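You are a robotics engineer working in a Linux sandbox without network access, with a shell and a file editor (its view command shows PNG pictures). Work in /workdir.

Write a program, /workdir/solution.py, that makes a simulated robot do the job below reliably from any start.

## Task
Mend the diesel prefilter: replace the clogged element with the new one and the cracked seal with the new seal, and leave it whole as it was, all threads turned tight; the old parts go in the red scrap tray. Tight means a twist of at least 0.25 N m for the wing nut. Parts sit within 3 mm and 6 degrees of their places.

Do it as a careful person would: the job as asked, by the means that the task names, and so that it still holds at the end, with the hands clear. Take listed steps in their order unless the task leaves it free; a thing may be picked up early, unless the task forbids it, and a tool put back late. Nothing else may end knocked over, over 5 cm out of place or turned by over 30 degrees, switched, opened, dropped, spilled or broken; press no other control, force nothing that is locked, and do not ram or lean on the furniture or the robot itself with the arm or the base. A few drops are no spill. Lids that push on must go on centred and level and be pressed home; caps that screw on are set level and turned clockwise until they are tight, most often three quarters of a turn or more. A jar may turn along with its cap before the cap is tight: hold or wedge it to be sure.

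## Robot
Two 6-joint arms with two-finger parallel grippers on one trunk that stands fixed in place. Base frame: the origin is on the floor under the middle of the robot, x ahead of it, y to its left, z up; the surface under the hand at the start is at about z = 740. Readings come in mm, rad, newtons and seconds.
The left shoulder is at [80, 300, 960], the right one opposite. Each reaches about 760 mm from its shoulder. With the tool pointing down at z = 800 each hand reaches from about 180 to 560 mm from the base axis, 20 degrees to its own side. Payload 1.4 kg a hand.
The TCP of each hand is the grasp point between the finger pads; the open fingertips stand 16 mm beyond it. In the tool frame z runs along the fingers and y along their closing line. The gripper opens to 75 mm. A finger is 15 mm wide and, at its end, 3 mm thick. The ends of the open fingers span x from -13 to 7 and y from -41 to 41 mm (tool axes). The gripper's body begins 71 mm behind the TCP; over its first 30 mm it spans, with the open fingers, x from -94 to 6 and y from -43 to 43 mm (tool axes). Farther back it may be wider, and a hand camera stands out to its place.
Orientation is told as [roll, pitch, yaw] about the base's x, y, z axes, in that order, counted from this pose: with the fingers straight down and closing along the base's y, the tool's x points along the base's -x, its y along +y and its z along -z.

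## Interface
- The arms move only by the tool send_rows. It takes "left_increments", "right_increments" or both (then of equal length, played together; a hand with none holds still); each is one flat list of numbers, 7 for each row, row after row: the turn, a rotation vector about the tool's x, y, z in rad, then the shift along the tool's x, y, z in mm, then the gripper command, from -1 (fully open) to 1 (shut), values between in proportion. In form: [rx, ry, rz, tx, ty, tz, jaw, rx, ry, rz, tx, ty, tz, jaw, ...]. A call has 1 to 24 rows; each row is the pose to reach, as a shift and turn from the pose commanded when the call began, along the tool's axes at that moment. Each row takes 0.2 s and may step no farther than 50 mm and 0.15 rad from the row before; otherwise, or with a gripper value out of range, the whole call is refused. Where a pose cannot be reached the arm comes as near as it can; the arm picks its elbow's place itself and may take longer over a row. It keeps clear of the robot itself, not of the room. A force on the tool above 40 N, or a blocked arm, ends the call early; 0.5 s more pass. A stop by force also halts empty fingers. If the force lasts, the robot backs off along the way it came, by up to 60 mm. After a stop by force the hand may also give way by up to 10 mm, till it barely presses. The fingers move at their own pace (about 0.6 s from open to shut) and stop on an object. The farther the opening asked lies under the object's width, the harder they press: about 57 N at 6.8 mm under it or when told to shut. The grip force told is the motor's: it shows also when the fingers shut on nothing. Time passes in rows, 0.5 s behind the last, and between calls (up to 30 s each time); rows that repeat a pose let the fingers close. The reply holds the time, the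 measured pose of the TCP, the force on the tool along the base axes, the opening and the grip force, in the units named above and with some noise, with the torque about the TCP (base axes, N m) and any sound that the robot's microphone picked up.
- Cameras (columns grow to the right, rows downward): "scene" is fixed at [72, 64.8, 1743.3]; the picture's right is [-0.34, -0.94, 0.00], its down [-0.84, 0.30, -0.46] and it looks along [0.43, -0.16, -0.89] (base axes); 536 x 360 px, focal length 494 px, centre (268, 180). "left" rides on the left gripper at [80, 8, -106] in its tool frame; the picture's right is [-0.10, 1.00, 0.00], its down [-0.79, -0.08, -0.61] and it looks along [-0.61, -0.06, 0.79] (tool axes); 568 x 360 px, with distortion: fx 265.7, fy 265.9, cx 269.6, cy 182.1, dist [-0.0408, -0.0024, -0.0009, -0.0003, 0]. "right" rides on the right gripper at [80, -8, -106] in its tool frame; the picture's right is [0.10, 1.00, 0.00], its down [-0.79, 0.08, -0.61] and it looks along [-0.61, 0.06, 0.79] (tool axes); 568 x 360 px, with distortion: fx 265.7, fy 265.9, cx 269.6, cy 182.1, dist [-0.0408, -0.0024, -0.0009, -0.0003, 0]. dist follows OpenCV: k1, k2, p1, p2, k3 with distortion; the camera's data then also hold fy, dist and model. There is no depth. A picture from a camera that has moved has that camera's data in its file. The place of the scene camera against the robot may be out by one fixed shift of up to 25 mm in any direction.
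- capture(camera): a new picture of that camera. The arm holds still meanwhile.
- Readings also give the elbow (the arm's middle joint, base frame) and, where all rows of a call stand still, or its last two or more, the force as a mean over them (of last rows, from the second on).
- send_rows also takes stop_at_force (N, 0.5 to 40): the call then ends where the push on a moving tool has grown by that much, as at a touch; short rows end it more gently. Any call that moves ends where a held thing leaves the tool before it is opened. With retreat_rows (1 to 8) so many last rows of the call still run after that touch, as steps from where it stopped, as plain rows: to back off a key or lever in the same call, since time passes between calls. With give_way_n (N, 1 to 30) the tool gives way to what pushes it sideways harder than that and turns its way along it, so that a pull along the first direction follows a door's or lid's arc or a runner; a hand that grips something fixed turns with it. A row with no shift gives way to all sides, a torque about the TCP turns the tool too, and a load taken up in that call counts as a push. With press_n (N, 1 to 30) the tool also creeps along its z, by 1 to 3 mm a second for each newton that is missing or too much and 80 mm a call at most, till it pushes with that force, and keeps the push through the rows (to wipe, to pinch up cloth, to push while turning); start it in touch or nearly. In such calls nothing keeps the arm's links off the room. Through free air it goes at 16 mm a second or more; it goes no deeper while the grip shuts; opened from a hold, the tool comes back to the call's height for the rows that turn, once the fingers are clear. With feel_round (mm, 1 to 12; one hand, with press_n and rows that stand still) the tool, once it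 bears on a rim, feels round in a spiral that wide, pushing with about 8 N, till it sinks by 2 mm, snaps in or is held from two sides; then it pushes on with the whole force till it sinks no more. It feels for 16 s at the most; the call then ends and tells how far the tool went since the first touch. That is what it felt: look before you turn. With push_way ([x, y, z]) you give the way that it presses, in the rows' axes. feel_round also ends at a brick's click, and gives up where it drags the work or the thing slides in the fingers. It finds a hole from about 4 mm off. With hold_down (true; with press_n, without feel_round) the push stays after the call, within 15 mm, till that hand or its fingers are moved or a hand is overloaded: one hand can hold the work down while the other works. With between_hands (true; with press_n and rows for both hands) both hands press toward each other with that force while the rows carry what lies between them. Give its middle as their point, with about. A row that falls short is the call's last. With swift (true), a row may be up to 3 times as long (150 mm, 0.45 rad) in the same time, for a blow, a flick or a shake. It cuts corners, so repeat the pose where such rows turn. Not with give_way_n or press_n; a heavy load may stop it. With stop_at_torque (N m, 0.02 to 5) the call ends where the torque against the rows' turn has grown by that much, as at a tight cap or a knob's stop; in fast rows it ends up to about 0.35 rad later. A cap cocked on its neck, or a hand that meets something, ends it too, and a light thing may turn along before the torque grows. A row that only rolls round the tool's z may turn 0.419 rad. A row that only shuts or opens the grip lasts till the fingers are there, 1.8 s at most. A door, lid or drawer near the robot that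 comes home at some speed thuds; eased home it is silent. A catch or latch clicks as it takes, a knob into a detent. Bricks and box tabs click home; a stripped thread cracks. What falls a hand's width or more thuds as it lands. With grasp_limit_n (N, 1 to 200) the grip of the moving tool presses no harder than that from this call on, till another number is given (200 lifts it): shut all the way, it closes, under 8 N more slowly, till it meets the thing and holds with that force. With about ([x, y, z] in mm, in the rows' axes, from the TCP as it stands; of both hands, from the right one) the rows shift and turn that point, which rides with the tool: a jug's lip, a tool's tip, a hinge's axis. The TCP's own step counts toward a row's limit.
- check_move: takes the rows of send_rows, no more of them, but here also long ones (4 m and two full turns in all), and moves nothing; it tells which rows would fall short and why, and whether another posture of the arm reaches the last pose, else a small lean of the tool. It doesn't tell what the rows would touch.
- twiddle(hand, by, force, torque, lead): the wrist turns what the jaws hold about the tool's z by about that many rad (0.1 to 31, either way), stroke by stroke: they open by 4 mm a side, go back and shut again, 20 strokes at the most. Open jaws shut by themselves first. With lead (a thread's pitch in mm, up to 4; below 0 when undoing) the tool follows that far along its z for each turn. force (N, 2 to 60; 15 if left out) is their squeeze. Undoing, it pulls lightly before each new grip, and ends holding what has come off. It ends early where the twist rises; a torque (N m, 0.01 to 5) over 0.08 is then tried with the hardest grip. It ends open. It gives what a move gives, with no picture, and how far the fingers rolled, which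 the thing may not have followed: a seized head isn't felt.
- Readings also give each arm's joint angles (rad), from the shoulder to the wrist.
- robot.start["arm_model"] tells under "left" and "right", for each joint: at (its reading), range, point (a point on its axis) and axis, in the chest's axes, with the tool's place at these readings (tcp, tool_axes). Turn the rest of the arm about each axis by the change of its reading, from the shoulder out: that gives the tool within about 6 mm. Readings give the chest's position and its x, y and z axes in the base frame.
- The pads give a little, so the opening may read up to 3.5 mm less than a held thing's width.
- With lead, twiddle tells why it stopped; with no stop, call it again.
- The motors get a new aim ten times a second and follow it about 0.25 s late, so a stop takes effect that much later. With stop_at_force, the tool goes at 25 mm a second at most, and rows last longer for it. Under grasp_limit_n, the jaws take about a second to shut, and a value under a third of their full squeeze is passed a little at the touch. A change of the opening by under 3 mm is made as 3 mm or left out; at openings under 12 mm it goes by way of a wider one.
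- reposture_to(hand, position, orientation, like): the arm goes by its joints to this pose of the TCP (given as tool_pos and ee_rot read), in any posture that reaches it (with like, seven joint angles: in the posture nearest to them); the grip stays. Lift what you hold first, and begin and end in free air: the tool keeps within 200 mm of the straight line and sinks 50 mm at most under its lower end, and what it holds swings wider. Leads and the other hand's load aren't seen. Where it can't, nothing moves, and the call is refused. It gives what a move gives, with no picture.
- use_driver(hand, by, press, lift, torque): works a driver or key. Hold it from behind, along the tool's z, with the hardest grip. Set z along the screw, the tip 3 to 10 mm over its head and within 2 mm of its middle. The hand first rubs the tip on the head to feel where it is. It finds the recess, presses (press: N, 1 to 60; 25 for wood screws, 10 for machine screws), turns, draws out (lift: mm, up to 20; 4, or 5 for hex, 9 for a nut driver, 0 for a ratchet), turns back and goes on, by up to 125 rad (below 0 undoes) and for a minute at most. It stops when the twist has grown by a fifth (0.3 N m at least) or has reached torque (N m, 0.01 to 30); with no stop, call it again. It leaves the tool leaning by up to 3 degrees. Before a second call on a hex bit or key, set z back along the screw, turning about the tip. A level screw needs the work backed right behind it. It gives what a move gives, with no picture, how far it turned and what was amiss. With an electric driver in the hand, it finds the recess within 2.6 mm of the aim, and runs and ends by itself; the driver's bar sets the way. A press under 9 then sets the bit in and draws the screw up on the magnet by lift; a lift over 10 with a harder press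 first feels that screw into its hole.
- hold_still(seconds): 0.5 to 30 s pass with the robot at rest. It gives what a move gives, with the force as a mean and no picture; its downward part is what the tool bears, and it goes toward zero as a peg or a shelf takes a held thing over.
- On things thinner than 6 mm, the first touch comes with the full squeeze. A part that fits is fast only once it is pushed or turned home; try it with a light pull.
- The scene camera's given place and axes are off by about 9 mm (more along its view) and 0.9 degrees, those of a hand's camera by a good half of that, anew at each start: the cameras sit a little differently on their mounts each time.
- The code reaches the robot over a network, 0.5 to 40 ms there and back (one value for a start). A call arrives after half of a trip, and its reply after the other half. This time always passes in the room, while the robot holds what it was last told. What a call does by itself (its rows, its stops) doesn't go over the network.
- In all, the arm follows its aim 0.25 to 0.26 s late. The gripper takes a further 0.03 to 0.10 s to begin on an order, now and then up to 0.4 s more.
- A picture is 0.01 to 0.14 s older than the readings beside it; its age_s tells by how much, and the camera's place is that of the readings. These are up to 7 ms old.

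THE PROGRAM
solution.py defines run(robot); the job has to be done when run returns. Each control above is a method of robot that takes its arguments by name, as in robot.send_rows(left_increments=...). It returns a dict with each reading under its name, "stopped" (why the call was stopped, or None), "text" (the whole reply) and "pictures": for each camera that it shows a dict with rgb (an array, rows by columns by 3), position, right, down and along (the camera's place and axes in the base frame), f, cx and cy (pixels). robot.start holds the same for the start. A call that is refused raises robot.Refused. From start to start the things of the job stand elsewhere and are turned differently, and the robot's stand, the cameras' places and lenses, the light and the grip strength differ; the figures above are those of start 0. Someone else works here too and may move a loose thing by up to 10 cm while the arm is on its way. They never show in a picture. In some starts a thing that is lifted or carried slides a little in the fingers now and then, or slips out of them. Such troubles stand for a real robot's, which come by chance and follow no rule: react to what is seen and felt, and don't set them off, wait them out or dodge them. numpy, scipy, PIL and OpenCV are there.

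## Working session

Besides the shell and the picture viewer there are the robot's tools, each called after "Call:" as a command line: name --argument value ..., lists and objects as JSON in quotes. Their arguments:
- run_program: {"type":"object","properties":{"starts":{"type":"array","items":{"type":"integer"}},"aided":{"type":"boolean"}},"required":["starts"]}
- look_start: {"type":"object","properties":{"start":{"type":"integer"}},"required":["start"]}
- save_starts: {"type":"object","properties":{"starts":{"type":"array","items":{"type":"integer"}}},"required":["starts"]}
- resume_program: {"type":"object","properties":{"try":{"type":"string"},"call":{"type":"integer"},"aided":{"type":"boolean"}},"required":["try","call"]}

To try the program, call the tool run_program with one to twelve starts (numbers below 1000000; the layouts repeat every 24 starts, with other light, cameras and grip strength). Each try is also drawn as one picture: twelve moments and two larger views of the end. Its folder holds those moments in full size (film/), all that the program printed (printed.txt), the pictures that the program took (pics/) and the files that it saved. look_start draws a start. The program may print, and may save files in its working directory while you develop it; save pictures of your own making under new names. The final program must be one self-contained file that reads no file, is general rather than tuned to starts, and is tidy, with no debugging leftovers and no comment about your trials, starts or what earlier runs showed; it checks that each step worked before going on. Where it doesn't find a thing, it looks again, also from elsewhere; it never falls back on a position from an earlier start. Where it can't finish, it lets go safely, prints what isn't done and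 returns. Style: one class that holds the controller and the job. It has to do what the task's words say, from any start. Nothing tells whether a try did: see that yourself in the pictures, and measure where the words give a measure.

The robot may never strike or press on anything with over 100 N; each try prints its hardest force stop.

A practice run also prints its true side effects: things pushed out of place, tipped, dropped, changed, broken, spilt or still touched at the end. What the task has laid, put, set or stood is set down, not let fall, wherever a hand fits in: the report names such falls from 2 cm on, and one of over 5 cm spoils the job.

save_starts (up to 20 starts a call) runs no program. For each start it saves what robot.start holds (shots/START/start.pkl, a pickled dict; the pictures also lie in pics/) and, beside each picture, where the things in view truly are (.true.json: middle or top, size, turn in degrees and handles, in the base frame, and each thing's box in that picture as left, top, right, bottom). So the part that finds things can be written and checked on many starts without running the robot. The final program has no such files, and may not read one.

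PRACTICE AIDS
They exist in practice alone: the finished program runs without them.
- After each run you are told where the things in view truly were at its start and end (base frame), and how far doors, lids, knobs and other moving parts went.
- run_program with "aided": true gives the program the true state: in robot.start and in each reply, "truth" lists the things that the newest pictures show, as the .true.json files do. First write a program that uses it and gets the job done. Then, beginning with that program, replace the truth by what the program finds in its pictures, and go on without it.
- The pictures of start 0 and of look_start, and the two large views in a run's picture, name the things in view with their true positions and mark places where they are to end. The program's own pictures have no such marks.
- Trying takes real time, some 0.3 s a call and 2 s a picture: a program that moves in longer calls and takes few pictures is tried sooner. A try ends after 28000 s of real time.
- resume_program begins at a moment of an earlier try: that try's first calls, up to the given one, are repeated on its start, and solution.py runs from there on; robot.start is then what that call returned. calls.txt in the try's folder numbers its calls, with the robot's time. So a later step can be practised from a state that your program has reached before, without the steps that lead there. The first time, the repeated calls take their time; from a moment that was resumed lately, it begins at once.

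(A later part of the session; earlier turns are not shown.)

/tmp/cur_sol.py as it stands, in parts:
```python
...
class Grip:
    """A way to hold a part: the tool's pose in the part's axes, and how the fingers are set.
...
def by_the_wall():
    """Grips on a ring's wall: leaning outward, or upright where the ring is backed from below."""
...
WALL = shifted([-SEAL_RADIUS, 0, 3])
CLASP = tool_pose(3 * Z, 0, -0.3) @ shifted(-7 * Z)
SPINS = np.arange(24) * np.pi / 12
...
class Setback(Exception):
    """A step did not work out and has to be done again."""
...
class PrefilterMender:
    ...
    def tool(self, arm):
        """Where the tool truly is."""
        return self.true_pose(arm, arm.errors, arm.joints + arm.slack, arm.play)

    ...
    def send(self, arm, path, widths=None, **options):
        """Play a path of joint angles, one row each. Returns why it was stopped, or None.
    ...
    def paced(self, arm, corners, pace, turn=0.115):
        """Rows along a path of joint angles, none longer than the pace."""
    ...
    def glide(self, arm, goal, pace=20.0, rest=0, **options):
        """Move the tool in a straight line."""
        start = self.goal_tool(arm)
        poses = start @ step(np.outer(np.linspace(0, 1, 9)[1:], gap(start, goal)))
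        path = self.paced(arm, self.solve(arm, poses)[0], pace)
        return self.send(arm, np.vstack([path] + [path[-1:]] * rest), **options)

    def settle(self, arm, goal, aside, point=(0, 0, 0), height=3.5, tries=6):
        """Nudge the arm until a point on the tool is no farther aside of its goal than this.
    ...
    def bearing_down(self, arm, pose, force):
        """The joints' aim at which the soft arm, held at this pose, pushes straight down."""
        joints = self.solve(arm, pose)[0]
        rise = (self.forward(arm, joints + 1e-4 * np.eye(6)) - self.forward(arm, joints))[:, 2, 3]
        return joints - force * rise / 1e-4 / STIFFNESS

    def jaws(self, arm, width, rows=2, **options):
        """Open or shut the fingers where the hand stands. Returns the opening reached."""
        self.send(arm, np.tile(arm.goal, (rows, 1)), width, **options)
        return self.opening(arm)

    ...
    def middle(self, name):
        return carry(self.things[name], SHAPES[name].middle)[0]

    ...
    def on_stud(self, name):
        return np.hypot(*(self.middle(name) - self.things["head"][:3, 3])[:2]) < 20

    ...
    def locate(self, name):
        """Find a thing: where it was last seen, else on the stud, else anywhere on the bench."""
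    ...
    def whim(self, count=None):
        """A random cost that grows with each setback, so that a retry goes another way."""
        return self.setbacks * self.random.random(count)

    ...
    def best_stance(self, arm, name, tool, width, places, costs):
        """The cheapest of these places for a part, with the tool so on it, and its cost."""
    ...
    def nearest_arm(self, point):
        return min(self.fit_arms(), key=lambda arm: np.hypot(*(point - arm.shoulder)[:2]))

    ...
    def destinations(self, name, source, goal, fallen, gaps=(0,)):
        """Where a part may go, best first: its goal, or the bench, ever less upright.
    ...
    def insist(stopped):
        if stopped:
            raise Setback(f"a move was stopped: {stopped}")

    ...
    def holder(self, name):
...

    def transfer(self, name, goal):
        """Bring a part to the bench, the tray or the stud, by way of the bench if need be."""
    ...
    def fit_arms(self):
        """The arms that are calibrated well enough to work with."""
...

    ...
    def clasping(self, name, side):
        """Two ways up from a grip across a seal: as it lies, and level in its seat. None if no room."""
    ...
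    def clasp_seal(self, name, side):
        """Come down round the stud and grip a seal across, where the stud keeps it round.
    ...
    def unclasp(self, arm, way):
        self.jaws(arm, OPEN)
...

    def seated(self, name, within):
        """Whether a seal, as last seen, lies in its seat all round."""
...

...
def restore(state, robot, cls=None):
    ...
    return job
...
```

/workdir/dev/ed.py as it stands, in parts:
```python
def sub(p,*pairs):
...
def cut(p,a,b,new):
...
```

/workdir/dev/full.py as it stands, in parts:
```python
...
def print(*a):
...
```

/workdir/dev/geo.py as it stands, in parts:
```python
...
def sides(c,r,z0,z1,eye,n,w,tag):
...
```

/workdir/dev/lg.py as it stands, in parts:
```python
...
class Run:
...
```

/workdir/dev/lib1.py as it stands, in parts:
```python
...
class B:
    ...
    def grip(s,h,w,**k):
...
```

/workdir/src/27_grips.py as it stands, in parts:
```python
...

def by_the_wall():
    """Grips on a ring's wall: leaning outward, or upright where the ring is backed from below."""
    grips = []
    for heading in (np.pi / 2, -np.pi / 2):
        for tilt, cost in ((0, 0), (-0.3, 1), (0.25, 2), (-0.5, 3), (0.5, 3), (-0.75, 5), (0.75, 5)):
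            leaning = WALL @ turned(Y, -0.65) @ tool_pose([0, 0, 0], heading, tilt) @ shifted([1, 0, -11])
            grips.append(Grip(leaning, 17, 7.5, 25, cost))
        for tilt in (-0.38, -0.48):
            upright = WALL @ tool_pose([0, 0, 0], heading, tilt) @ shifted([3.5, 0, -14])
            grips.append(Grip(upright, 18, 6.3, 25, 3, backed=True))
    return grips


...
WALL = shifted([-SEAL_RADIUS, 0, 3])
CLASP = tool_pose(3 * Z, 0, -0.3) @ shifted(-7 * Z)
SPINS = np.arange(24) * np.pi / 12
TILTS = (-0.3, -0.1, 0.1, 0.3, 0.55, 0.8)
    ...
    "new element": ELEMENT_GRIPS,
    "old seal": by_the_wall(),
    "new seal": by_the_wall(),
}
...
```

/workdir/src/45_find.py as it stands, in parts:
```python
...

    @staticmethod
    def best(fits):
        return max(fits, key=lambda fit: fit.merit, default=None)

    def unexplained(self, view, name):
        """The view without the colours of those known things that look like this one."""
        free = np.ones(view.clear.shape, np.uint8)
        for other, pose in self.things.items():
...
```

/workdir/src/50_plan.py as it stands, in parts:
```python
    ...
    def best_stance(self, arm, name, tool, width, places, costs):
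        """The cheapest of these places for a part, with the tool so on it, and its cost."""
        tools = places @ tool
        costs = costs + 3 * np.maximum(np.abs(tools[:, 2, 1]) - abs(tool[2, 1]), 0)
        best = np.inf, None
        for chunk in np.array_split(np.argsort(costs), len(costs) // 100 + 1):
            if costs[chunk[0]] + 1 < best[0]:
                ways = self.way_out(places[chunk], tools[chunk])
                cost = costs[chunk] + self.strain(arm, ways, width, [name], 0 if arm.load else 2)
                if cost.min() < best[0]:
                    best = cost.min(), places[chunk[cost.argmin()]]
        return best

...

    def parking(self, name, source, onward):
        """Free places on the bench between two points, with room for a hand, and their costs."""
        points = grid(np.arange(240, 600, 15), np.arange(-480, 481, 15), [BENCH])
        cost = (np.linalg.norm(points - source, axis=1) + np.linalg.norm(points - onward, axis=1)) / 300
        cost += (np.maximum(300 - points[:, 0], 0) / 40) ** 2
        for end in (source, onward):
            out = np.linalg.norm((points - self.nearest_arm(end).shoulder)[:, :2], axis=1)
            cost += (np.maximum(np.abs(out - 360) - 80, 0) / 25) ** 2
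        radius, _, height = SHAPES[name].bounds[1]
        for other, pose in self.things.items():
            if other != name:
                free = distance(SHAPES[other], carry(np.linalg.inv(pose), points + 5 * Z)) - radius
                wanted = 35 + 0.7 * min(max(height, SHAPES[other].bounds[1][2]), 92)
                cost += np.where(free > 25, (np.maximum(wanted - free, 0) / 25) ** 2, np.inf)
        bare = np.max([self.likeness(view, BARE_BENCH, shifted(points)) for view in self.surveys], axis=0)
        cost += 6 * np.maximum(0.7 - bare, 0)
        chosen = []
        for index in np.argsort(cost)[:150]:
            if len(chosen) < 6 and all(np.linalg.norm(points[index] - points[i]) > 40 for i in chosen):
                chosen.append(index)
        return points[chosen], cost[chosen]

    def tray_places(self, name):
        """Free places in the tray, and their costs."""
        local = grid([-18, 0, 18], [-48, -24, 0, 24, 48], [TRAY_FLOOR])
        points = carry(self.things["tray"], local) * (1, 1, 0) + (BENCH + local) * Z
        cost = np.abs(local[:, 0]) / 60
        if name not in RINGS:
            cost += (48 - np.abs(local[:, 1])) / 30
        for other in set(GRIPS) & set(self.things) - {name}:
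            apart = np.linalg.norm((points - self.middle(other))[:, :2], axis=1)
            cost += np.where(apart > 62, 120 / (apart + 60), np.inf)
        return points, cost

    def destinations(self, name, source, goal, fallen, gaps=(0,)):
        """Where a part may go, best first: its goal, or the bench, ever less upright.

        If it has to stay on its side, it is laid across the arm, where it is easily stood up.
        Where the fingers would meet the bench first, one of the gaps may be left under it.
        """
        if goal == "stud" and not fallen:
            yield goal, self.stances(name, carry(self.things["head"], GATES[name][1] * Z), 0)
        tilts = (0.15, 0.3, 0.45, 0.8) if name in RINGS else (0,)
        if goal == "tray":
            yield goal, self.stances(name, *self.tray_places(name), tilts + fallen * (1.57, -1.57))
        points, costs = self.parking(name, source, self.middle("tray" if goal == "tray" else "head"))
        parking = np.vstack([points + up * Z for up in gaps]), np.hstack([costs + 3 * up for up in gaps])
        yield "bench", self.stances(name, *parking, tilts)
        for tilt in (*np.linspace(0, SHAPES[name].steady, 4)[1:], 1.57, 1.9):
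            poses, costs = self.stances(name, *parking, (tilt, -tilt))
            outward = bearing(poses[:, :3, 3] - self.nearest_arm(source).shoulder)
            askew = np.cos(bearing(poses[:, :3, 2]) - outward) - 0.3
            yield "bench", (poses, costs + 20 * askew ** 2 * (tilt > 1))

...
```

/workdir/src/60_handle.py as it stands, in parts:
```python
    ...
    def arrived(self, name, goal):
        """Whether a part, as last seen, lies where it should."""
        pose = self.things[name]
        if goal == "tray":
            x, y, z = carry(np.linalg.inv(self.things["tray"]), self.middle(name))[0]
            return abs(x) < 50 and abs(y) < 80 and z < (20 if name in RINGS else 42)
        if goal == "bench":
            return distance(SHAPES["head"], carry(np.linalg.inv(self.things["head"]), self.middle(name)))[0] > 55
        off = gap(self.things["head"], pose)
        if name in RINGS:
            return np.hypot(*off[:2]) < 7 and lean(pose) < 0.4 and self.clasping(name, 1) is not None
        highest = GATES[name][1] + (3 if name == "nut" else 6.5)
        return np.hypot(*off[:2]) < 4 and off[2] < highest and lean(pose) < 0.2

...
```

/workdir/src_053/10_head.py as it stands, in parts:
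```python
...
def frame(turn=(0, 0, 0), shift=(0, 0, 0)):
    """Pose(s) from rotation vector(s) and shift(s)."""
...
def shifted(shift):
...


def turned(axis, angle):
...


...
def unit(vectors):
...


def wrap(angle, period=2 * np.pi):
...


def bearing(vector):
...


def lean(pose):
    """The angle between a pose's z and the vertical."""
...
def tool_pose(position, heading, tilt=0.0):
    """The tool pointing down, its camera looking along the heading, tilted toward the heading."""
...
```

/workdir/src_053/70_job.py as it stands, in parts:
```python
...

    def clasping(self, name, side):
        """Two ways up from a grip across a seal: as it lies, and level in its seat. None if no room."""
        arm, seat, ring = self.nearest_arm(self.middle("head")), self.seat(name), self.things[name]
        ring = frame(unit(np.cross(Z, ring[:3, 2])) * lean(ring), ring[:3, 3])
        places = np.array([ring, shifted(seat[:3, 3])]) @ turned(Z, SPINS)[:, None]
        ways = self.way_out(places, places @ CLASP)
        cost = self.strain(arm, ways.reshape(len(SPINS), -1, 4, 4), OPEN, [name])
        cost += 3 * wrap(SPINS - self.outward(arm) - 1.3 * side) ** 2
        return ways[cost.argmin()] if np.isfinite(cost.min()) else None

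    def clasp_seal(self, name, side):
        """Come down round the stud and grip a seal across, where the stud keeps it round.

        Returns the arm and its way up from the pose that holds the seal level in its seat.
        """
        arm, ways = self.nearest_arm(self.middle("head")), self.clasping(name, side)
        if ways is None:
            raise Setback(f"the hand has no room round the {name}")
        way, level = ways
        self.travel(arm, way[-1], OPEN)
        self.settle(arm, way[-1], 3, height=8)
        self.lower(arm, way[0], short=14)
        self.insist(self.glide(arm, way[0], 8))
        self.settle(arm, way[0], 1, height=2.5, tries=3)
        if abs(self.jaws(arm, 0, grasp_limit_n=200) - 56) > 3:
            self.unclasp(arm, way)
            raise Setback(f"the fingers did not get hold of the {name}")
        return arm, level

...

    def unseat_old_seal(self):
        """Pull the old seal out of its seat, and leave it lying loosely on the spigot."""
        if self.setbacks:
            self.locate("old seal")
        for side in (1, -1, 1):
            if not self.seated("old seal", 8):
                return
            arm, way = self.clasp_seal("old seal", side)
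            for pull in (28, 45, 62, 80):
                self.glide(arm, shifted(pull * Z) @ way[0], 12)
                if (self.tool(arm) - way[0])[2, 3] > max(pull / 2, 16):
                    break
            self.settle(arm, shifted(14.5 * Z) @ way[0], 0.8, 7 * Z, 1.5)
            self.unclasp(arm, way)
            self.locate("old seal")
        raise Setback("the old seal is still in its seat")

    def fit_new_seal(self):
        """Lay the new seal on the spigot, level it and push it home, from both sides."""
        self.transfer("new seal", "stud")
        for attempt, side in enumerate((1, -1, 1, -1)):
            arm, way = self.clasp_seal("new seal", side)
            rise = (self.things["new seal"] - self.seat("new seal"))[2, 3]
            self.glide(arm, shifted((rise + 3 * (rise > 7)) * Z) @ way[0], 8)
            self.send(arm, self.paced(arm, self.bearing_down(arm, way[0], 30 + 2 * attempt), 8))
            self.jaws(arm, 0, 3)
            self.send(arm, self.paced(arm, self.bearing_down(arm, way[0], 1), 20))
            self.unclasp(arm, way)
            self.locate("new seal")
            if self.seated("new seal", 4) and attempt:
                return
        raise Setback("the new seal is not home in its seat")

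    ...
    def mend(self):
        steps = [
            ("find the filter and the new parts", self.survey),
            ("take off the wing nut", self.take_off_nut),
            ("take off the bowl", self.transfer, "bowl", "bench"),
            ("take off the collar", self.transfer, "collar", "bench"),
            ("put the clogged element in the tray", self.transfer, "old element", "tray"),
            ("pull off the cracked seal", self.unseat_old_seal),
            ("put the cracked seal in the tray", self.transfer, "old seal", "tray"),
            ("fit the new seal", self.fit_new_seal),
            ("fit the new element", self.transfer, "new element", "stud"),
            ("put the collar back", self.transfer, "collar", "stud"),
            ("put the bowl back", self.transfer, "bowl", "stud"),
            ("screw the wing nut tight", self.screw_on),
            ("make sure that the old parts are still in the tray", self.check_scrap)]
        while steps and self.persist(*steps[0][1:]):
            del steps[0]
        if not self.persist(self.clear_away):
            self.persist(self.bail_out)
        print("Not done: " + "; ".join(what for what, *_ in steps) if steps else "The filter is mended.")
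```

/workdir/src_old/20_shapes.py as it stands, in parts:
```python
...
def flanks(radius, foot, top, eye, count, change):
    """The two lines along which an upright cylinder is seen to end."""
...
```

Call:
run_program --starts '[189,192,193,195,203,206,215,216]' --aided true

```text
start 189: the program ran to its end; ended at 477 s after 284 calls; force stops 0; side effects: pf seal old is still touched; picture: runs/065_start189/film.png
truly, at the start (base frame, mm): new seal middle [323.0, -180.0, 755.0], turned -51.0 degrees; new element middle [521.0, -103.0, 770.0], turned -171.0 degrees; element collar middle [450.0, -50.0, 872.0], turned -90.0 degrees; filter bowl middle [450.0, -50.0, 842.0], turned -90.0 degrees; wing nut middle [450.0, -50.0, 899.0], turned -90.0 degrees; clogged element middle [450.0, -50.0, 833.0], turned -90.0 degrees; cracked seal middle [450.0, -50.0, 793.0], turned -90.0 degrees; scrap top [450.0, 220.0, 744.0], turned -90.0 degrees; red scrap tray middle [450.0, 220.0, 755.0], turned -90.0 degrees; seal rest middle [323.0, -180.0, 746.0], turned -51.0 degrees; leaflet middle [673.0, -9.0, 873.0], turned -87.0 degrees
truly, at the end (base frame, mm): new seal middle [323.0, -180.0, 755.0], turned -51.0 degrees; new element middle [521.0, -103.0, 770.0], turned -171.0 degrees; element collar middle [285.0, 19.0, 749.0], turned -32.0 degrees; filter bowl middle [459.0, -259.0, 786.0], turned 28.0 degrees; wing nut middle [298.0, -57.0, 752.0], turned -2.0 degrees; clogged element middle [449.0, 265.0, 774.0], turned -16.0 degrees; cracked seal middle [449.0, -46.0, 928.0], turned 167.0 degrees; scrap top [450.0, 220.0, 744.0], turned -90.0 degrees; leaflet middle [673.0, -9.0, 873.0], turned -87.0 degrees; seal rest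 middle [323.0, -180.0, 746.0], turned -51.0 degrees; red scrap tray middle [450.0, 220.0, 755.0], turned -90.0 degrees
B4>25/8.1 C10>slipped_ou
t=477 Setback: the old seal cannot be put down as it is held | Setback: the old seal cannot be put down as it is held | Setback: the old seal cannot be put down as it is held | Setback: the old seal cannot be put down as it is held | Setback: the old seal cannot be put down as it is held | Setback: the old seal cannot be put down as it is held | Setback: the old seal cannot be put down as it is held | S

start 192: the program ran to its end; ended at 787 s after 495 calls; force stops 0; side effects: none; picture: runs/065_start192/film.png
truly, at the start (base frame, mm): new seal middle [472.0, -271.0, 755.0], turned -96.0 degrees; new element middle [381.0, -235.0, 770.0], turned 101.0 degrees; element collar middle [500.0, -150.0, 872.0], turned -90.0 degrees; filter bowl middle [500.0, -150.0, 842.0], turned -90.0 degrees; wing nut middle [500.0, -150.0, 899.0], turned -90.0 degrees; clogged element middle [500.0, -150.0, 833.0], turned -90.0 degrees; cracked seal middle [500.0, -150.0, 793.0], turned -90.0 degrees; scrap top [500.0, 120.0, 744.0], turned -90.0 degrees; seal rest middle [472.0, -271.0, 746.0], turned -96.0 degrees; red scrap tray middle [500.0, 120.0, 755.0], turned -90.0 degrees; leaflet middle [735.0, -116.0, 873.0], turned -79.0 degrees
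truly, at the end (base frame, mm): new seal middle [472.0, -271.0, 755.0], turned -96.0 degrees; new element middle [381.0, -235.0, 770.0], turned 101.0 degrees; element collar middle [424.0, -349.0, 749.0], turned -93.0 degrees; filter bowl middle [309.0, -1.0, 786.0], turned 86.0 degrees; wing nut middle [343.0, -139.0, 752.0], turned -2.0 degrees; clogged element middle [486.0, 70.0, 774.0], turned -63.0 degrees; cracked seal middle [491.0, -155.0, 799.0], turned 106.0 degrees; scrap top [500.0, 120.0, 744.0], turned -90.0 degrees; seal rest middle [472.0, -271.0, 746.0], turned -96.0 degrees; leaflet middle [735.0, -116.0, 873.0], turned -79.0 degrees; red scrap tray middle [500.0, 120.0, 755.0], turned -90.0 degrees
B5>no_plan C5>7/8.1 D4>2/7.8 B5>10/8.1 C14>21/5.1 D1>5/7.8 B38>no_plan
t=788 Traceback (most recent call last):
  File "solution.py", line 2188, in

start 193: the program ran to its end; ended at 1006 s after 646 calls; force stops 0; side effects: pf seal old is still touched; picture: runs/065_start193/film.png
truly, at the start (base frame, mm): new seal middle [419.0, -300.0, 755.0], turned -125.0 degrees; new element middle [442.0, -158.0, 770.0], turned 75.0 degrees; filter bowl middle [400.0, -50.0, 842.0], turned -90.0 degrees; wing nut middle [400.0, -50.0, 899.0], turned -90.0 degrees; clogged element middle [400.0, -50.0, 833.0], turned -90.0 degrees; cracked seal middle [400.0, -50.0, 793.0], turned -90.0 degrees; scrap top [400.0, 220.0, 744.0], turned -90.0 degrees; seal rest middle [419.0, -300.0, 746.0], turned -125.0 degrees; red scrap tray middle [400.0, 220.0, 755.0], turned -90.0 degrees; leaflet middle [666.0, -55.0, 873.0], turned -91.0 degrees
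truly, at the end (base frame, mm): new seal middle [419.0, -300.0, 755.0], turned -125.0 degrees; new element middle [442.0, -158.0, 770.0], turned 75.0 degrees; element collar middle [269.0, 93.0, 749.0], turned -48.0 degrees; filter bowl middle [289.0, -373.0, 786.0], turned -165.0 degrees; wing nut middle [354.0, -228.0, 752.0], turned -17.0 degrees; clogged element middle [401.0, 267.0, 774.0], turned 162.0 degrees; cracked seal middle [411.0, -51.0, 917.0], turned -118.0 degrees; scrap top [400.0, 220.0, 744.0], turned -90.0 degrees; leaflet middle [666.0, -55.0, 873.0], turned -91.0 degrees; seal rest middle [419.0, -300.0, 746.0], turned -125.0 degrees; red scrap tray middle [400.0, 220.0, 755.0], turned -90.0 degrees
B5>27/5.9 C1>7/8.2 D3>5/7.8 B2>10/7.4 C5>9/8.2 D1>1/7.8 B38>t_get_hold C39>38/7.8 D39>38/7.8
t=1006 Setback: the fingers did not get hold of the old seal | Setback: the fingers did not get hold of the old seal

start 195: the program ran to its end; ended at 891 s after 571 calls; force stops 0; side effects: none; picture: runs/065_start195/film.png
truly, at the start (base frame, mm): new seal middle [270.0, -262.0, 755.0], turned -112.0 degrees; new element middle [286.0, -176.0, 770.0], turned 70.0 degrees; element collar middle [400.0, -100.0, 872.0], turned -90.0 degrees; filter bowl middle [400.0, -100.0, 842.0], turned -90.0 degrees; wing nut middle [400.0, -100.0, 899.0], turned -90.0 degrees; clogged element middle [400.0, -100.0, 833.0], turned -90.0 degrees; cracked seal middle [400.0, -100.0, 793.0], turned -90.0 degrees; scrap top [400.0, 170.0, 744.0], turned -90.0 degrees; red scrap tray middle [400.0, 170.0, 755.0], turned -90.0 degrees; seal rest middle [270.0, -262.0, 746.0], turned -112.0 degrees; leaflet middle [652.0, -167.0,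 873.0], turned -74.0 degrees
truly, at the end (base frame, mm): new seal middle [270.0, -262.0, 755.0], turned -112.0 degrees; new element middle [286.0, -176.0, 770.0], turned 70.0 degrees; element collar middle [347.0, -357.0, 749.0], turned -116.0 degrees; filter bowl middle [483.0, -375.0, 786.0], turned -130.0 degrees; wing nut middle [384.0, -281.0, 752.0], turned -145.0 degrees; clogged element middle [387.0, 124.0, 774.0], turned -70.0 degrees; cracked seal middle [393.0, -107.0, 799.0], turned -158.0 degrees; seal rest middle [270.0, -262.0, 746.0], turned -112.0 degrees; leaflet middle [652.0, -167.0, 873.0], turned -74.0 degrees; red scrap tray middle [400.0, 170.0, 755.0], turned -90.0 degrees
B1>10/8.4 C2>19/7.8 D7>20/7.8 B2>no_plan C1>5/7.8 D2>3/8.1 B38>24/5.9 C39>37/7.8 D39>no_plan
t=891

start 203: the program ran to its end; ended at 782 s after 539 calls; force stops 0; side effects: pf seal old is still touched; picture: runs/065_start203/film.png
truly, at the start (base frame, mm): new seal middle [490.0, -374.0, 755.0], turned -72.0 degrees; new element middle [406.0, -264.0, 770.0], turned -155.0 degrees; filter bowl middle [500.0, -150.0, 842.0], turned -90.0 degrees; wing nut middle [500.0, -150.0, 899.0], turned -90.0 degrees; clogged element middle [500.0, -150.0, 833.0], turned -90.0 degrees; cracked seal middle [500.0, -150.0, 793.0], turned -90.0 degrees; scrap top [500.0, 120.0, 744.0], turned -90.0 degrees; seal rest middle [490.0, -374.0, 746.0], turned -72.0 degrees; red scrap tray middle [500.0, 120.0, 755.0], turned -90.0 degrees; leaflet middle [708.0, -65.0, 873.0], turned -99.0 degrees
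truly, at the end (base frame, mm): new seal middle [490.0, -374.0, 755.0], turned -72.0 degrees; new element middle [406.0, -264.0, 770.0], turned -155.0 degrees; element collar middle [305.0, -220.0, 749.0], turned 88.0 degrees; filter bowl middle [319.0, -8.0, 786.0], turned 87.0 degrees; wing nut middle [339.0, -145.0, 752.0], turned -2.0 degrees; clogged element middle [489.0, 72.0, 774.0], turned -63.0 degrees; cracked seal middle [502.0, -155.0, 904.0], turned -99.0 degrees; leaflet middle [708.0, -65.0, 873.0], turned -99.0 degrees; seal rest middle [490.0, -374.0, 746.0], turned -72.0 degrees; red scrap tray middle [500.0, 120.0, 755.0], turned -90.0 degrees
B4>23/6.2 C3>9/8.1 D1>5/7.6 B1>21/8.1 C2>3/8.1
t=782 Setback: the old seal does not go over the stud | Setback: the old seal does not go over the stud | Setback: the old seal cannot be put down as it is held | Setback: the old seal cannot be put down as it is held | Setback: the old seal cannot be put down as it is held | Setback: the old seal cannot be put down as it is held | Setback: the old seal cannot be put down as it is held | Setback: the ol

start 206: the program ran to its end; ended at 939 s after 609 calls; force stops 0; side effects: pf seal old is still touched; picture: runs/065_start206/film.png
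truly, at the start (base frame, mm): new seal middle [273.0, -70.0, 755.0], turned -122.0 degrees; new element middle [521.0, 61.0, 770.0], turned -180.0 degrees; element collar middle [450.0, 50.0, 872.0], turned -90.0 degrees; filter bowl middle [450.0, 50.0, 842.0], turned -90.0 degrees; wing nut middle [450.0, 50.0, 899.0], turned -90.0 degrees; clogged element middle [450.0, 50.0, 833.0], turned -90.0 degrees; cracked seal middle [450.0, 50.0, 793.0], turned -90.0 degrees; scrap top [450.0, 320.0, 744.0], turned -90.0 degrees; red scrap tray middle [450.0, 320.0, 755.0], turned -90.0 degrees; seal rest middle [273.0, -70.0, 746.0], turned -122.0 degrees; leaflet middle [720.0, 34.0, 873.0], turned -109.0 degrees
truly, at the end (base frame, mm): new seal middle [273.0, -70.0, 755.0], turned -122.0 degrees; new element middle [521.0, 61.0, 770.0], turned -180.0 degrees; element collar middle [323.0, 319.0, 749.0], turned -59.0 degrees; filter bowl middle [279.0, 188.0, 786.0], turned 117.0 degrees; wing nut middle [295.0, 57.0, 752.0], turned 166.0 degrees; cracked seal middle [439.0, 48.0, 909.0], turned -123.0 degrees; seal rest middle [273.0, -70.0, 746.0], turned -122.0 degrees; leaflet middle [720.0, 34.0, 873.0], turned -109.0 degrees; red scrap tray middle [450.0, 320.0, 755.0], turned -90.0 degrees
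B2>26/6.2 C2>8/8.1 D1>13/7.4 B2>no_plan C1>14/7.4 D4>10/7.8 B37>no_plan C33>no_plan D39>37/7.8
t=939 Setback: the old seal has slipped out of the fingers | Setback: the old seal has slipped out of the fingers

start 215: the program ran to its end; ended at 830 s after 537 calls; force stops 2, the hardest at 50 N; side effects: none; picture: runs/065_start215/film.png
truly, at the start (base frame, mm): new seal middle [434.0, -236.0, 755.0], turned -71.0 degrees; new element middle [529.0, -236.0, 770.0], turned 93.0 degrees; filter bowl middle [400.0, -50.0, 842.0], turned -90.0 degrees; wing nut middle [400.0, -50.0, 899.0], turned -90.0 degrees; clogged element middle [400.0, -50.0, 833.0], turned -90.0 degrees; cracked seal middle [400.0, -50.0, 793.0], turned -90.0 degrees; scrap top [400.0, 220.0, 744.0], turned -90.0 degrees; seal rest middle [434.0, -236.0, 746.0], turned -71.0 degrees; red scrap tray middle [400.0, 220.0, 755.0], turned -90.0 degrees; leaflet middle [697.0, -74.0, 873.0], turned -100.0 degrees
truly, at the end (base frame, mm): new seal middle [434.0, -236.0, 755.0], turned -71.0 degrees; new element middle [529.0, -236.0, 770.0], turned 93.0 degrees; element collar middle [260.0, 101.0, 749.0], turned -44.0 degrees; filter bowl middle [355.0, -364.0, 786.0], turned 15.0 degrees; wing nut middle [335.0, -228.0, 752.0], turned -149.0 degrees; clogged element middle [402.0, 266.0, 774.0], turned 166.0 degrees; cracked seal middle [390.0, -52.0, 799.0], turned -119.0 degrees; scrap top [400.0, 220.0, 744.0], turned -90.0 degrees; seal rest middle [434.0, -236.0, 746.0], turned -71.0 degrees; leaflet middle [697.0, -74.0, 873.0], turned -100.0 degrees; red scrap tray middle [400.0, 220.0, 755.0], turned -90.0 degrees
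B5>13/8.4 C1>16/8.4 D0>slipped_ou B1>no_plan C5>14/7.7 D1>4/7.9 B37>thing_is_i C39>no_plan
t=830 Setback: something is in the hand's way | Traceback (most recent call last):
  File "solution.py", line 2188, in

start 216: the program ran to its end; ended at 1004 s after 681 calls; force stops 0; side effects: pf seal old is still touched; picture: runs/065_start216/film.png
truly, at the start (base frame, mm): new seal middle [472.0, -271.0, 755.0], turned -96.0 degrees; new element middle [381.0, -235.0, 770.0], turned 101.0 degrees; element collar middle [500.0, -150.0, 872.0], turned -90.0 degrees; filter bowl middle [500.0, -150.0, 842.0], turned -90.0 degrees; wing nut middle [500.0, -150.0, 899.0], turned -90.0 degrees; clogged element middle [500.0, -150.0, 833.0], turned -90.0 degrees; cracked seal middle [500.0, -150.0, 793.0], turned -90.0 degrees; scrap top [500.0, 120.0, 744.0], turned -90.0 degrees; seal rest middle [472.0, -271.0, 746.0], turned -96.0 degrees; red scrap tray middle [500.0, 120.0, 755.0], turned -90.0 degrees; leaflet middle [735.0, -116.0, 873.0], turned -79.0 degrees
truly, at the end (base frame, mm): new seal middle [472.0, -271.0, 755.0], turned -96.0 degrees; new element middle [381.0, -235.0, 770.0], turned 101.0 degrees; element collar middle [426.0, -345.0, 749.0], turned -92.0 degrees; filter bowl middle [318.0, -1.0, 786.0], turned 89.0 degrees; wing nut middle [339.0, -137.0, 752.0], turned -1.0 degrees; clogged element middle [482.0, 71.0, 774.0], turned 57.0 degrees; cracked seal middle [516.0, -154.0, 933.0], turned -129.0 degrees; scrap top [500.0, 120.0, 744.0], turned -90.0 degrees; seal rest middle [472.0, -271.0, 746.0], turned -96.0 degrees; leaflet middle [735.0, -116.0, 873.0], turned -79.0 degrees; red scrap tray middle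 [500.0, 120.0, 755.0], turned -90.0 degrees
B8>12/7.8 C6>18/7.8 D8>slipped_ou B3>25/7.1 C0>3/8.1 D6>8/7.8 B39>28/5.6 C38>t_get_hold D39>27/5.6
t=1004
```

```bash
cd /workdir/dev; for s in 189 203; do grep -B7 -m1 "cannot be put" ../runs/065_start$s/trace.txt | cut -c1-160; done; cat > /tmp/a.py <<'E'
import sys; sys.path.insert(0,'/workdir/dev')
from lg import *
for run in ('065_start189','065_start203','060_start216'):
    R=Run(run); n=R.D['n']; j=restore(R.D['states'][n],None); a=j.holder('old seal'); j.setbacks=0
    print(run,'wall in tool',(a.hold@WALL)[:3,3],'centre',a.hold[:3,3],'axis',a.hold[:3,2], a.grip.gape)
    here=(j.tool(a)@a.hold)[:3,3]
    for g in ('stud','tray'):
      print([(w,round(float(j.best_stance(a,'old seal',np.linalg.inv(a.hold),a.grip.gape,*st)[0]),1)) for w,st in j.destinations('old seal',here,g,False,(0,4,10))])
E
python3 /tmp/a.py
```

```text
266 t444 == STEP transfer old seal stud
269 t450 onstud old seal False [0.34 0.55 22] at [ 0. -0. 53.] lean 0 err [-10.  -3.  -6.] tilt 38
269 t450 spot old seal False 
272 t455 onstud old seal True [0.43 0.57 26] at [ 9.7  3.4 59.9] lean 39 err [-0.3  0.4  0.9] tilt 38
272 t455 PICK old seal left grip 4 cost 15.3
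281 t473 picked 6.0
284 t477 load old seal [0.12 0.32 15] change 11.0 31 open 6.0 at [  0.2   3.3 188.1] lean 30 err [ 1.2 -0.7  0.6] tilt 31
Setback: the old seal cannot be put down as it is held
517 t763 load old seal [0.21 0.90 28] change 0.1 0 open 7.3 at [ 0.5  0.4 74.7] lean 1 err [-5.5  5.4  4.7] tilt 1
521 t767 settle FAILED [1.22 0.33 1.29]
525 t769 load old seal [0.21 0.90 28] change 0.4 1 open 7.3 at [ 0.5  0.1 74.9] lean 1 err [-5.5  6.1  4.4] tilt 1
529 t773 settle FAILED [ 0.58 -1.26  1.23]
533 t775 load old seal [0.19 0.94 29] change 0.5 1 open 7.3 at [ 2.5  1.  74.7] lean 0 err [-5.5  5.   4.2] tilt 2
537 t778 settle FAILED [ 0.45 -0.52  1.1 ]
Setback: the old seal does not go over the stud
Setback: the old seal cannot be put down as it is held
065_start189 wall in tool [-3.76  0.31 14.19] centre [ -0.18 -25.54  16.24] axis [-0.3  -0.   -0.95] 17Traceback (most recent call last):
  File "/tmp/a.py", line 8, in <module>
    print([(w,round(float(j.best_stance(a,'old seal',np.linalg.inv(a.hold),a.grip.gape,*st)[0]),1)) for w,st in j.destinations('old seal',here,g,False,(0,4,10))])
                                                                                                                ~~~~~~~~~~~~~~^^^^^^^^^^^^^^^^^^^^^^^^^^^^^^^^^^
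  File "/tmp/cur_sol.py", line 1504, in destinations
    yield goal, self.stances(name, carry(self.things["head"], GATES[name][1] * Z), 0)
                                                              ~~~~~^^^^^^
KeyError: 'old seal'
```

```bash
cd /workdir/dev; sed -i "s/^for run in/GATES['old seal']=GATES['new seal']\nfor run in/" /tmp/a.py; echo "    print(np.linalg.det(a.hold[:3,:3]), a.hold[3], a.at_home, j.tool(a)[:3,3])" >> /tmp/a.py; python3 /tmp/a.py; grep -A12 -m1 "cannot be put" ../runs/065_start189/trace.txt | cut -c1-100 | tail -5
```

```text
065_start189 wall in tool [-3.76  0.31 14.19] centre [ -0.18 -25.54  16.24] axis [-0.3  -0.   -0.95] 17
[('stud', inf), ('bench', inf), ('bench', inf), ('bench', inf), ('bench', inf), ('bench', inf), ('bench', inf)]
[('tray', 4.5), ('bench', 4.3), ('bench', 4.3), ('bench', 4.8), ('bench', 5.5), ('bench', inf), ('bench', inf)]
0.9999999999999996 [0. 0. 0. 1.] False [445.65 -18.27 925.73]
065_start203 wall in tool [-1.2   1.67  5.38] centre [ -8.51 -11.68  26.67] axis [ 0.22 -0.8  -0.57] 17
[('stud', inf), ('bench', inf), ('bench', inf), ('bench', inf), ('bench', inf), ('bench', inf), ('bench', inf)]
[('tray', 6.2), ('bench', 7.3), ('bench', inf), ('bench', 23.0), ('bench', 7.7), ('bench', 12.4), ('bench', 19.5)]
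0.9999999999999989 [0. 0. 0. 1.] False [ 501.3  -126.59  920.42]
060_start216 wall in tool [-4.89  0.69  2.87] centre [-9.52  1.17 28.62] axis [ 0.04 -1.   -0.09] 17
[('stud', inf), ('bench', inf), ('bench', inf), ('bench', inf), ('bench', inf), ('bench', inf), ('bench', inf)]
[('tray', 6.2), ('bench', 8.4), ('bench', inf), ('bench', inf), ('bench', inf), ('bench', 11.8), ('bench', 13.1)]
0.9999999999999996 [0. 0. 0. 1.] False [ 477.06 -142.41  921.08]
B4>25/8.1 C10>slipped_ou
Traceback (most recent call last):
  File "solution.py", line 2188, in run
    try: job.mend()
         ~~~~~~~~^^
```

```bash
cd /workdir/dev; grep -n "def tool_pose" -A8 ../src/10_head.py; grep -n "SEAL_RADIUS\|SPIGOT_TOP" ../src/2*.py | head -8; sed -n '/== STEP transfer old seal stud/,$p' ../runs/065_start203/trace.txt | grep -n "load\|PICK\|picked" | sed -n 14,24p | cut -c1-150; cat > /tmp/e.py <<'E'
import sys; sys.path.insert(0,'/workdir/dev')
from ed import *
cut(27,'def by_the_wall','        for tilt in (-0.38','''def by_the_wall(*leans):
    """Grips on a ring's wall: leaning outward, or upright where the ring is backed from below."""
    grips = []
    for heading in (np.pi / 2, -np.pi / 2):
        for outward, (cost, tilt) in product(leans, enumerate((0, -0.3, 0.25, -0.5, 0.5))):
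            leaning = WALL @ turned(Y, -outward) @ tool_pose([0, 0, 0], heading, tilt) @ shifted([1, 0, -11])
            grips.append(Grip(leaning, 17, 7.5, 25, cost + 60 * (outward - leans[0])))
''')
sub(27,'"old seal": by_the_wall()','"old seal": by_the_wall(0.42, 0.5, 0.65)','"new seal": by_the_wall()','"new seal": by_the_wall(0.65)',
'WALL = ','ASKEW = 0.4\nWALL = ')
cut(70,'    def clasping','        ways = self.way_out','''    def clasping(self, name, side):
        """Two ways up from a grip across a seal: as it lies, and level in its seat. None if no room.

        A seal that hangs askew can only be taken by its flanks.
        """
        arm, seat, ring = self.nearest_arm(self.middle("head")), self.seat(name), self.things[name]
        if lean(ring) > ASKEW:
            spins, tilt = bearing(ring[:3, 2]) + SPINS[[0, 12]], CLASP_ASKEW
            ring = shifted(self.middle(name) - 3 * Z)
        else:
            spins, tilt = SPINS, CLASP
            ring = frame(unit(np.cross(Z, ring[:3, 2])) * lean(ring), ring[:3, 3])
        places = np.array([ring, shifted(seat[:3, 3])]) @ turned(Z, spins)[:, None]
''')
sub(70,'CLASP_ASKEW','-0.5','SPINS, CLASP','SPINS, -0.3','places @ CLASP)','places @ tool_pose(3 * Z, 0, tilt) @ shifted(-7 * Z))',
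'ways.reshape(len(SPINS)','ways.reshape(len(spins)','wrap(SPINS - self','wrap(spins - self')
sub(27,'CLASP = tool_pose(3 * Z, 0, -0.3) @ shifted(-7 * Z)\n','')
cut(70,'    def unseat_old_seal','            rise = (self.things["new seal"]','''    def loosen_seal(self, name, side):
        """Pull a seal up, and leave it lying level and loosely on the spigot.

        One that hangs askew is pressed on the spigot's top, so that it swings level in the fingers.
        """
        ring = self.things[name]
        arm, way = self.clasp_seal(name, side)
        if lean(ring) > ASKEW:
            flat = shifted(13 * Z - 6 * unit(ring[:3, 2] * (1, 1, 0))) @ way[0]
            self.insist(self.glide(arm, shifted(42 * Z) @ self.tool(arm), 10))
            self.settle(arm, shifted(27 * Z) @ flat, 1.5, 7 * Z)
            self.insist(self.send(arm, self.paced(arm, self.bearing_down(arm, flat, 7), 6)))
            self.glide(arm, shifted(6 * Z) @ flat, 10)
        else:
            for pull in (28, 45, 62, 80):
                self.glide(arm, shifted(pull * Z) @ way[0], 12)
                if (self.tool(arm) - way[0])[2, 3] > max(pull / 2, 16):
                    break
        self.settle(arm, shifted(14.5 * Z) @ way[0], 0.8, 7 * Z, 1.5)
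        self.unclasp(arm, way)
        self.locate(name)

    def scrap_old_seal(self):
        """Bring the old seal to lie loose and level, so that it lifts off, and put it in the tray."""
        name = "old seal"
        if not self.holder(name):
            if self.setbacks:
                self.locate(name)
            for side in (1, -1, 1):
                cocked = self.on_stud(name) and lean(self.things[name]) > 0.13 and self.whim() < 2
                if self.seated(name, 8) or cocked and self.clasping(name, side) is not None:
                    self.loosen_seal(name, side)
            if self.seated(name, 8):
                raise Setback("the old seal is still in its seat")
        self.transfer(name, "tray")

    def fit_new_seal(self):
        """Lay the new seal on the spigot, level it and push it home, from both sides."""
        self.transfer("new seal", "stud")
        for attempt, side in enumerate((1, -1, 1, -1)):
            if lean(self.things["new seal"]) > ASKEW:
                self.loosen_seal("new seal", side)
                raise Setback("the new seal hung askew")
            arm, way = self.clasp_seal("new seal", side)
''')
sub(70,'''        if abs(self.jaws(arm, 0, grasp_limit_n=200) - 56) > 3:''','''        if abs(self.jaws(arm, 0, grasp_limit_n=10 if lean(self.things[name]) > ASKEW else 200) - 56) > 3:''',
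'''            ("pull off the cracked seal", self.unseat_old_seal),
            ("put the cracked seal in the tray", self.transfer, "old seal", "tray"),
''','''            ("put the cracked seal in the tray", self.scrap_old_seal),
''')
sub(60,'''np.hypot(*off[:2]) < 7 and lean(pose) < 0.4 and self.clasping''','''self.on_stud(name) and self.clasping''')
cut(50,'        for end in (source, onward):','        radius, _, height','''        cost += self.stretch(self.nearest_arm(onward), points)
''')
cut(50,'        chosen = []','    def tray_places','''        cost += 6 * np.maximum(0.7 - bare, 0) + self.whim(len(cost))
        arms = [self.holder(name)] if self.holder(name) else self.fit_arms()
        places = []
        for arm in arms:
            own, chosen = cost + self.stretch(arm, points) + 4 * (arm is not self.nearest_arm(source)), []
            for index in np.argsort(own)[:150]:
                if len(chosen) < 6 and all(np.linalg.norm(points[index] - points[i]) > 40 for i in chosen):
                    chosen.append(index)
            places += [np.r_[points[index], own[index]] for index in chosen]
        return np.array(places)[:, :3], np.array(places)[:, 3]

''')
sub(50,'''        cost += 6 * np.maximum(0.7 - bare, 0)
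''','','''    def parking(''','''    @staticmethod
    def stretch(arm, points):
        """The cost of working at points that lie very near to an arm's shoulder or far from it."""
        out = np.linalg.norm((points - arm.shoulder)[:, :2], axis=1)
        return (np.maximum(np.abs(out - 360) - 80, 0) / 25) ** 2

    def parking(''',
'''            outward = bearing(poses[:, :3, 3] - self.nearest_arm(source).shoulder)''','''            outward = bearing(poses[:, :3, 3] - (self.holder(name) or self.nearest_arm(source)).shoulder)''')
E
python3 /tmp/e.py; cat dryall; sed -n 1,200p ../runs/054_start214/trace.txt | grep -n "nut" | cut -c1-150 | sed -n '1,14p;22,40p'
```

```text
80:def tool_pose(position, heading, tilt=0.0):
81-    """The tool pointing down, its camera looking along the heading, tilted toward the heading."""
82-    return shifted(position) @ turned(Z, heading) @ turned(Y, np.pi - np.asarray(tilt))
83-
84-
85-def spread(shift, turn, pose=np.eye(4)):
86-    """Covariance of a pose, in its own axes, from standard deviations in the axes outside it."""
87-    sizes = np.r_[np.broadcast_to(shift, 3), np.broadcast_to(turn, 3)]
88-    root = sizes[:, None] * np.kron(np.eye(2), pose[:3, :3])
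../src/25_parts.py:47:SEAL_RADIUS = 26.0
../src/25_parts.py:48:SPIGOT_TOP, STUD_TOP, TRAY_FLOOR = 63.0, 161.0, 4.0
../src/25_parts.py:164:        lambda eye: hoop(SEAL_RADIUS, 3, 3, eye, change, sparse),
../src/25_parts.py:165:        [patch(circle(SEAL_RADIUS, 3, 24), colour, 2), patch(circle(15, 3, 8), colour, -0.5),
../src/25_parts.py:167:        colour, (0, 0, 3), cylinders=[(*at[:2], 3, 0.5, 5.5) for at in circle(SEAL_RADIUS, 0, 20)],
../src/25_parts.py:186:                   (0, 0, 22, 50, SPIGOT_TOP), (0, 0, 5.5, SPIGOT_TOP, 135), (0, 0, 4, 135, STUD_TOP)]
../src/27_grips.py:51:WALL = shifted([-SEAL_RADIUS, 0, 3])
26:320 t518 load old seal [0.63 0.78 38] change 3.1 6 open 8.4 at [ -0.1  -0.7 175.1] lean 6 err [-1.1  1.3  1.1] tilt 5
27:323 t521 load old seal [0.63 0.88 43] change 0.0 0 open 8.4 at [ -0.1  -0.1 178.8] lean 1 err [-1.1  0.9  1.3] tilt 1
28:326 t524 load old seal [0.50 0.78 31] change 0.2 1 open 8.4 at [ 0.2  1.5 75.3] lean 1 err [-0.8  0.5  1.3] tilt 1
32:348 t557 PICK old seal right grip 0 cost 8.1
33:356 t572 picked 7.6
35:359 t574 load old seal [0.70 0.86 44] change 0.5 4 open 7.6 at [ -0.8   0.8 178.1] lean 4 err [-0.8  0.8  1.1] tilt 4
36:363 t578 load old seal [0.68 0.93 41] change 0.3 1 open 7.6 at [-1.7 -2.  74.4] lean 1 err [-0.7 -0.   0.9] tilt 0
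40:386 t610 PICK old seal left grip 8 cost 10.8
41:397 t632 picked 8.1
43:400 t633 load old seal [0.63 0.92 47] change 7.6 22 open 8.1 at [  0.1   1.6 175. ] lean 21 err [-0.9 -0.4 -0.5] tilt 21
44:403 t636 load old seal [0.59 0.98 47] change 0.1 0 open 8.1 at [  1.8   2.1 177.5] lean 0 err [-0.2  0.1  0. ] tilt 1
#!/bin/bash
cd /workdir; export OMP_NUM_THREADS=1 OPENBLAS_NUM_THREADS=1
(python3 dev/dry.py 'range(12)' "$@" > /tmp/o1 2>&1 & sleep 2; python3 dev/dry.py 'range(12,24)' "$@" > /tmp/o2 2>&1; wait); cat /tmp/o1 /tmp/o2 | grep -v mended | uniq | sed 's/ calls cpu [0-9]*//' | cut -c1-230
12:51 t63 == STEP take_off_nut
14:55 t76 onstud nut True [0.89 0.90 45] at [ -0.2  -0.3 160. ] lean 0 err [-0.2 -0.3  0.5] tilt 0 yawerr 1
16:73 t122 onstud nut True [0.83 0.73 40] at [  0.2  -0.2 161.8] lean 1 err [ 0.2 -0.2 -0.7] tilt 0 yawerr -0
18:91 t168 onstud nut True [0.81 0.82 56] at [ -0.5  -0.6 165.5] lean 0 err [-0.5 -0.6  0. ] tilt 0 yawerr -1
20:Setback: the nut has slipped out of the fingers
21:110 t209 spot nut True at [-158.2    2.8    9. ] lean 90 err [-0.2 -1.2  0. ] tilt 90 yawerr -34
22:113 t213 spot nut True at [-160.2    2.3    9.1] lean 90 err [-2.2 -1.7  0.1] tilt 90 yawerr -34
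23:113 t213 measure nut True [0.83 0.79 49] at [-160.2    2.3    9.1] lean 90 err [-2.2 -1.7  0.1] tilt 90 yawerr -35
24:116 t217 spot nut True at [-159.7    2.8    9.1] lean 90 err [-1.7 -1.2  0.1] tilt 90 yawerr -34
25:116 t217 measure nut True [0.74 0.73 36] at [-159.9    2.8    9.1] lean 90 err [-1.9 -1.2  0.1] tilt 90 yawerr -34
112:414 t678 spot nut True at [-158.1    2.6    9.1] lean 90 err [-0.1 -1.4  0.1] tilt 90 yawerr -35
113:414 t678 measure nut True [0.74 0.80 39] at [-158.2    2.6    9.1] lean 90 err [-0.2 -1.4  0.1] tilt 90 yawerr -35
114:Setback: no hand can get at the nut
115:417 t681 spot nut True at [-157.6    3.1    9.1] lean 90 err [ 0.4 -0.9  0.1] tilt 90 yawerr -34
123:Setback: no hand can get at the nut
124:426 t694 spot nut True at [-157.8    2.2    9.1] lean 90 err [ 0.2 -1.8  0.1] tilt 90 yawerr -34
125:426 t694 measure nut True [0.82 0.65 40] at [-157.9    2.     9.1] lean 90 err [ 0.1 -2.   0.1] tilt 90 yawerr -35
126:Setback: no hand can get at the nut
127:429 t698 spot nut True at [-158.5    3.8    9.1] lean 90 err [-0.5 -0.2  0.1] tilt 90 yawerr -14
128:429 t698 measure nut True [0.82 0.74 37] at [-158.4    3.8    9.1] lean 90 err [-0.4 -0.2  0.1] tilt 90 yawerr -14
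129:429 t698 PICK nut right grip 11 cost 18.3
130:434 t714 measure nut True [0.83 0.69 35] at [-158.2    4.8    9.1] lean 90 err [-0.2  0.8  0.1] tilt 90 yawerr -2
```

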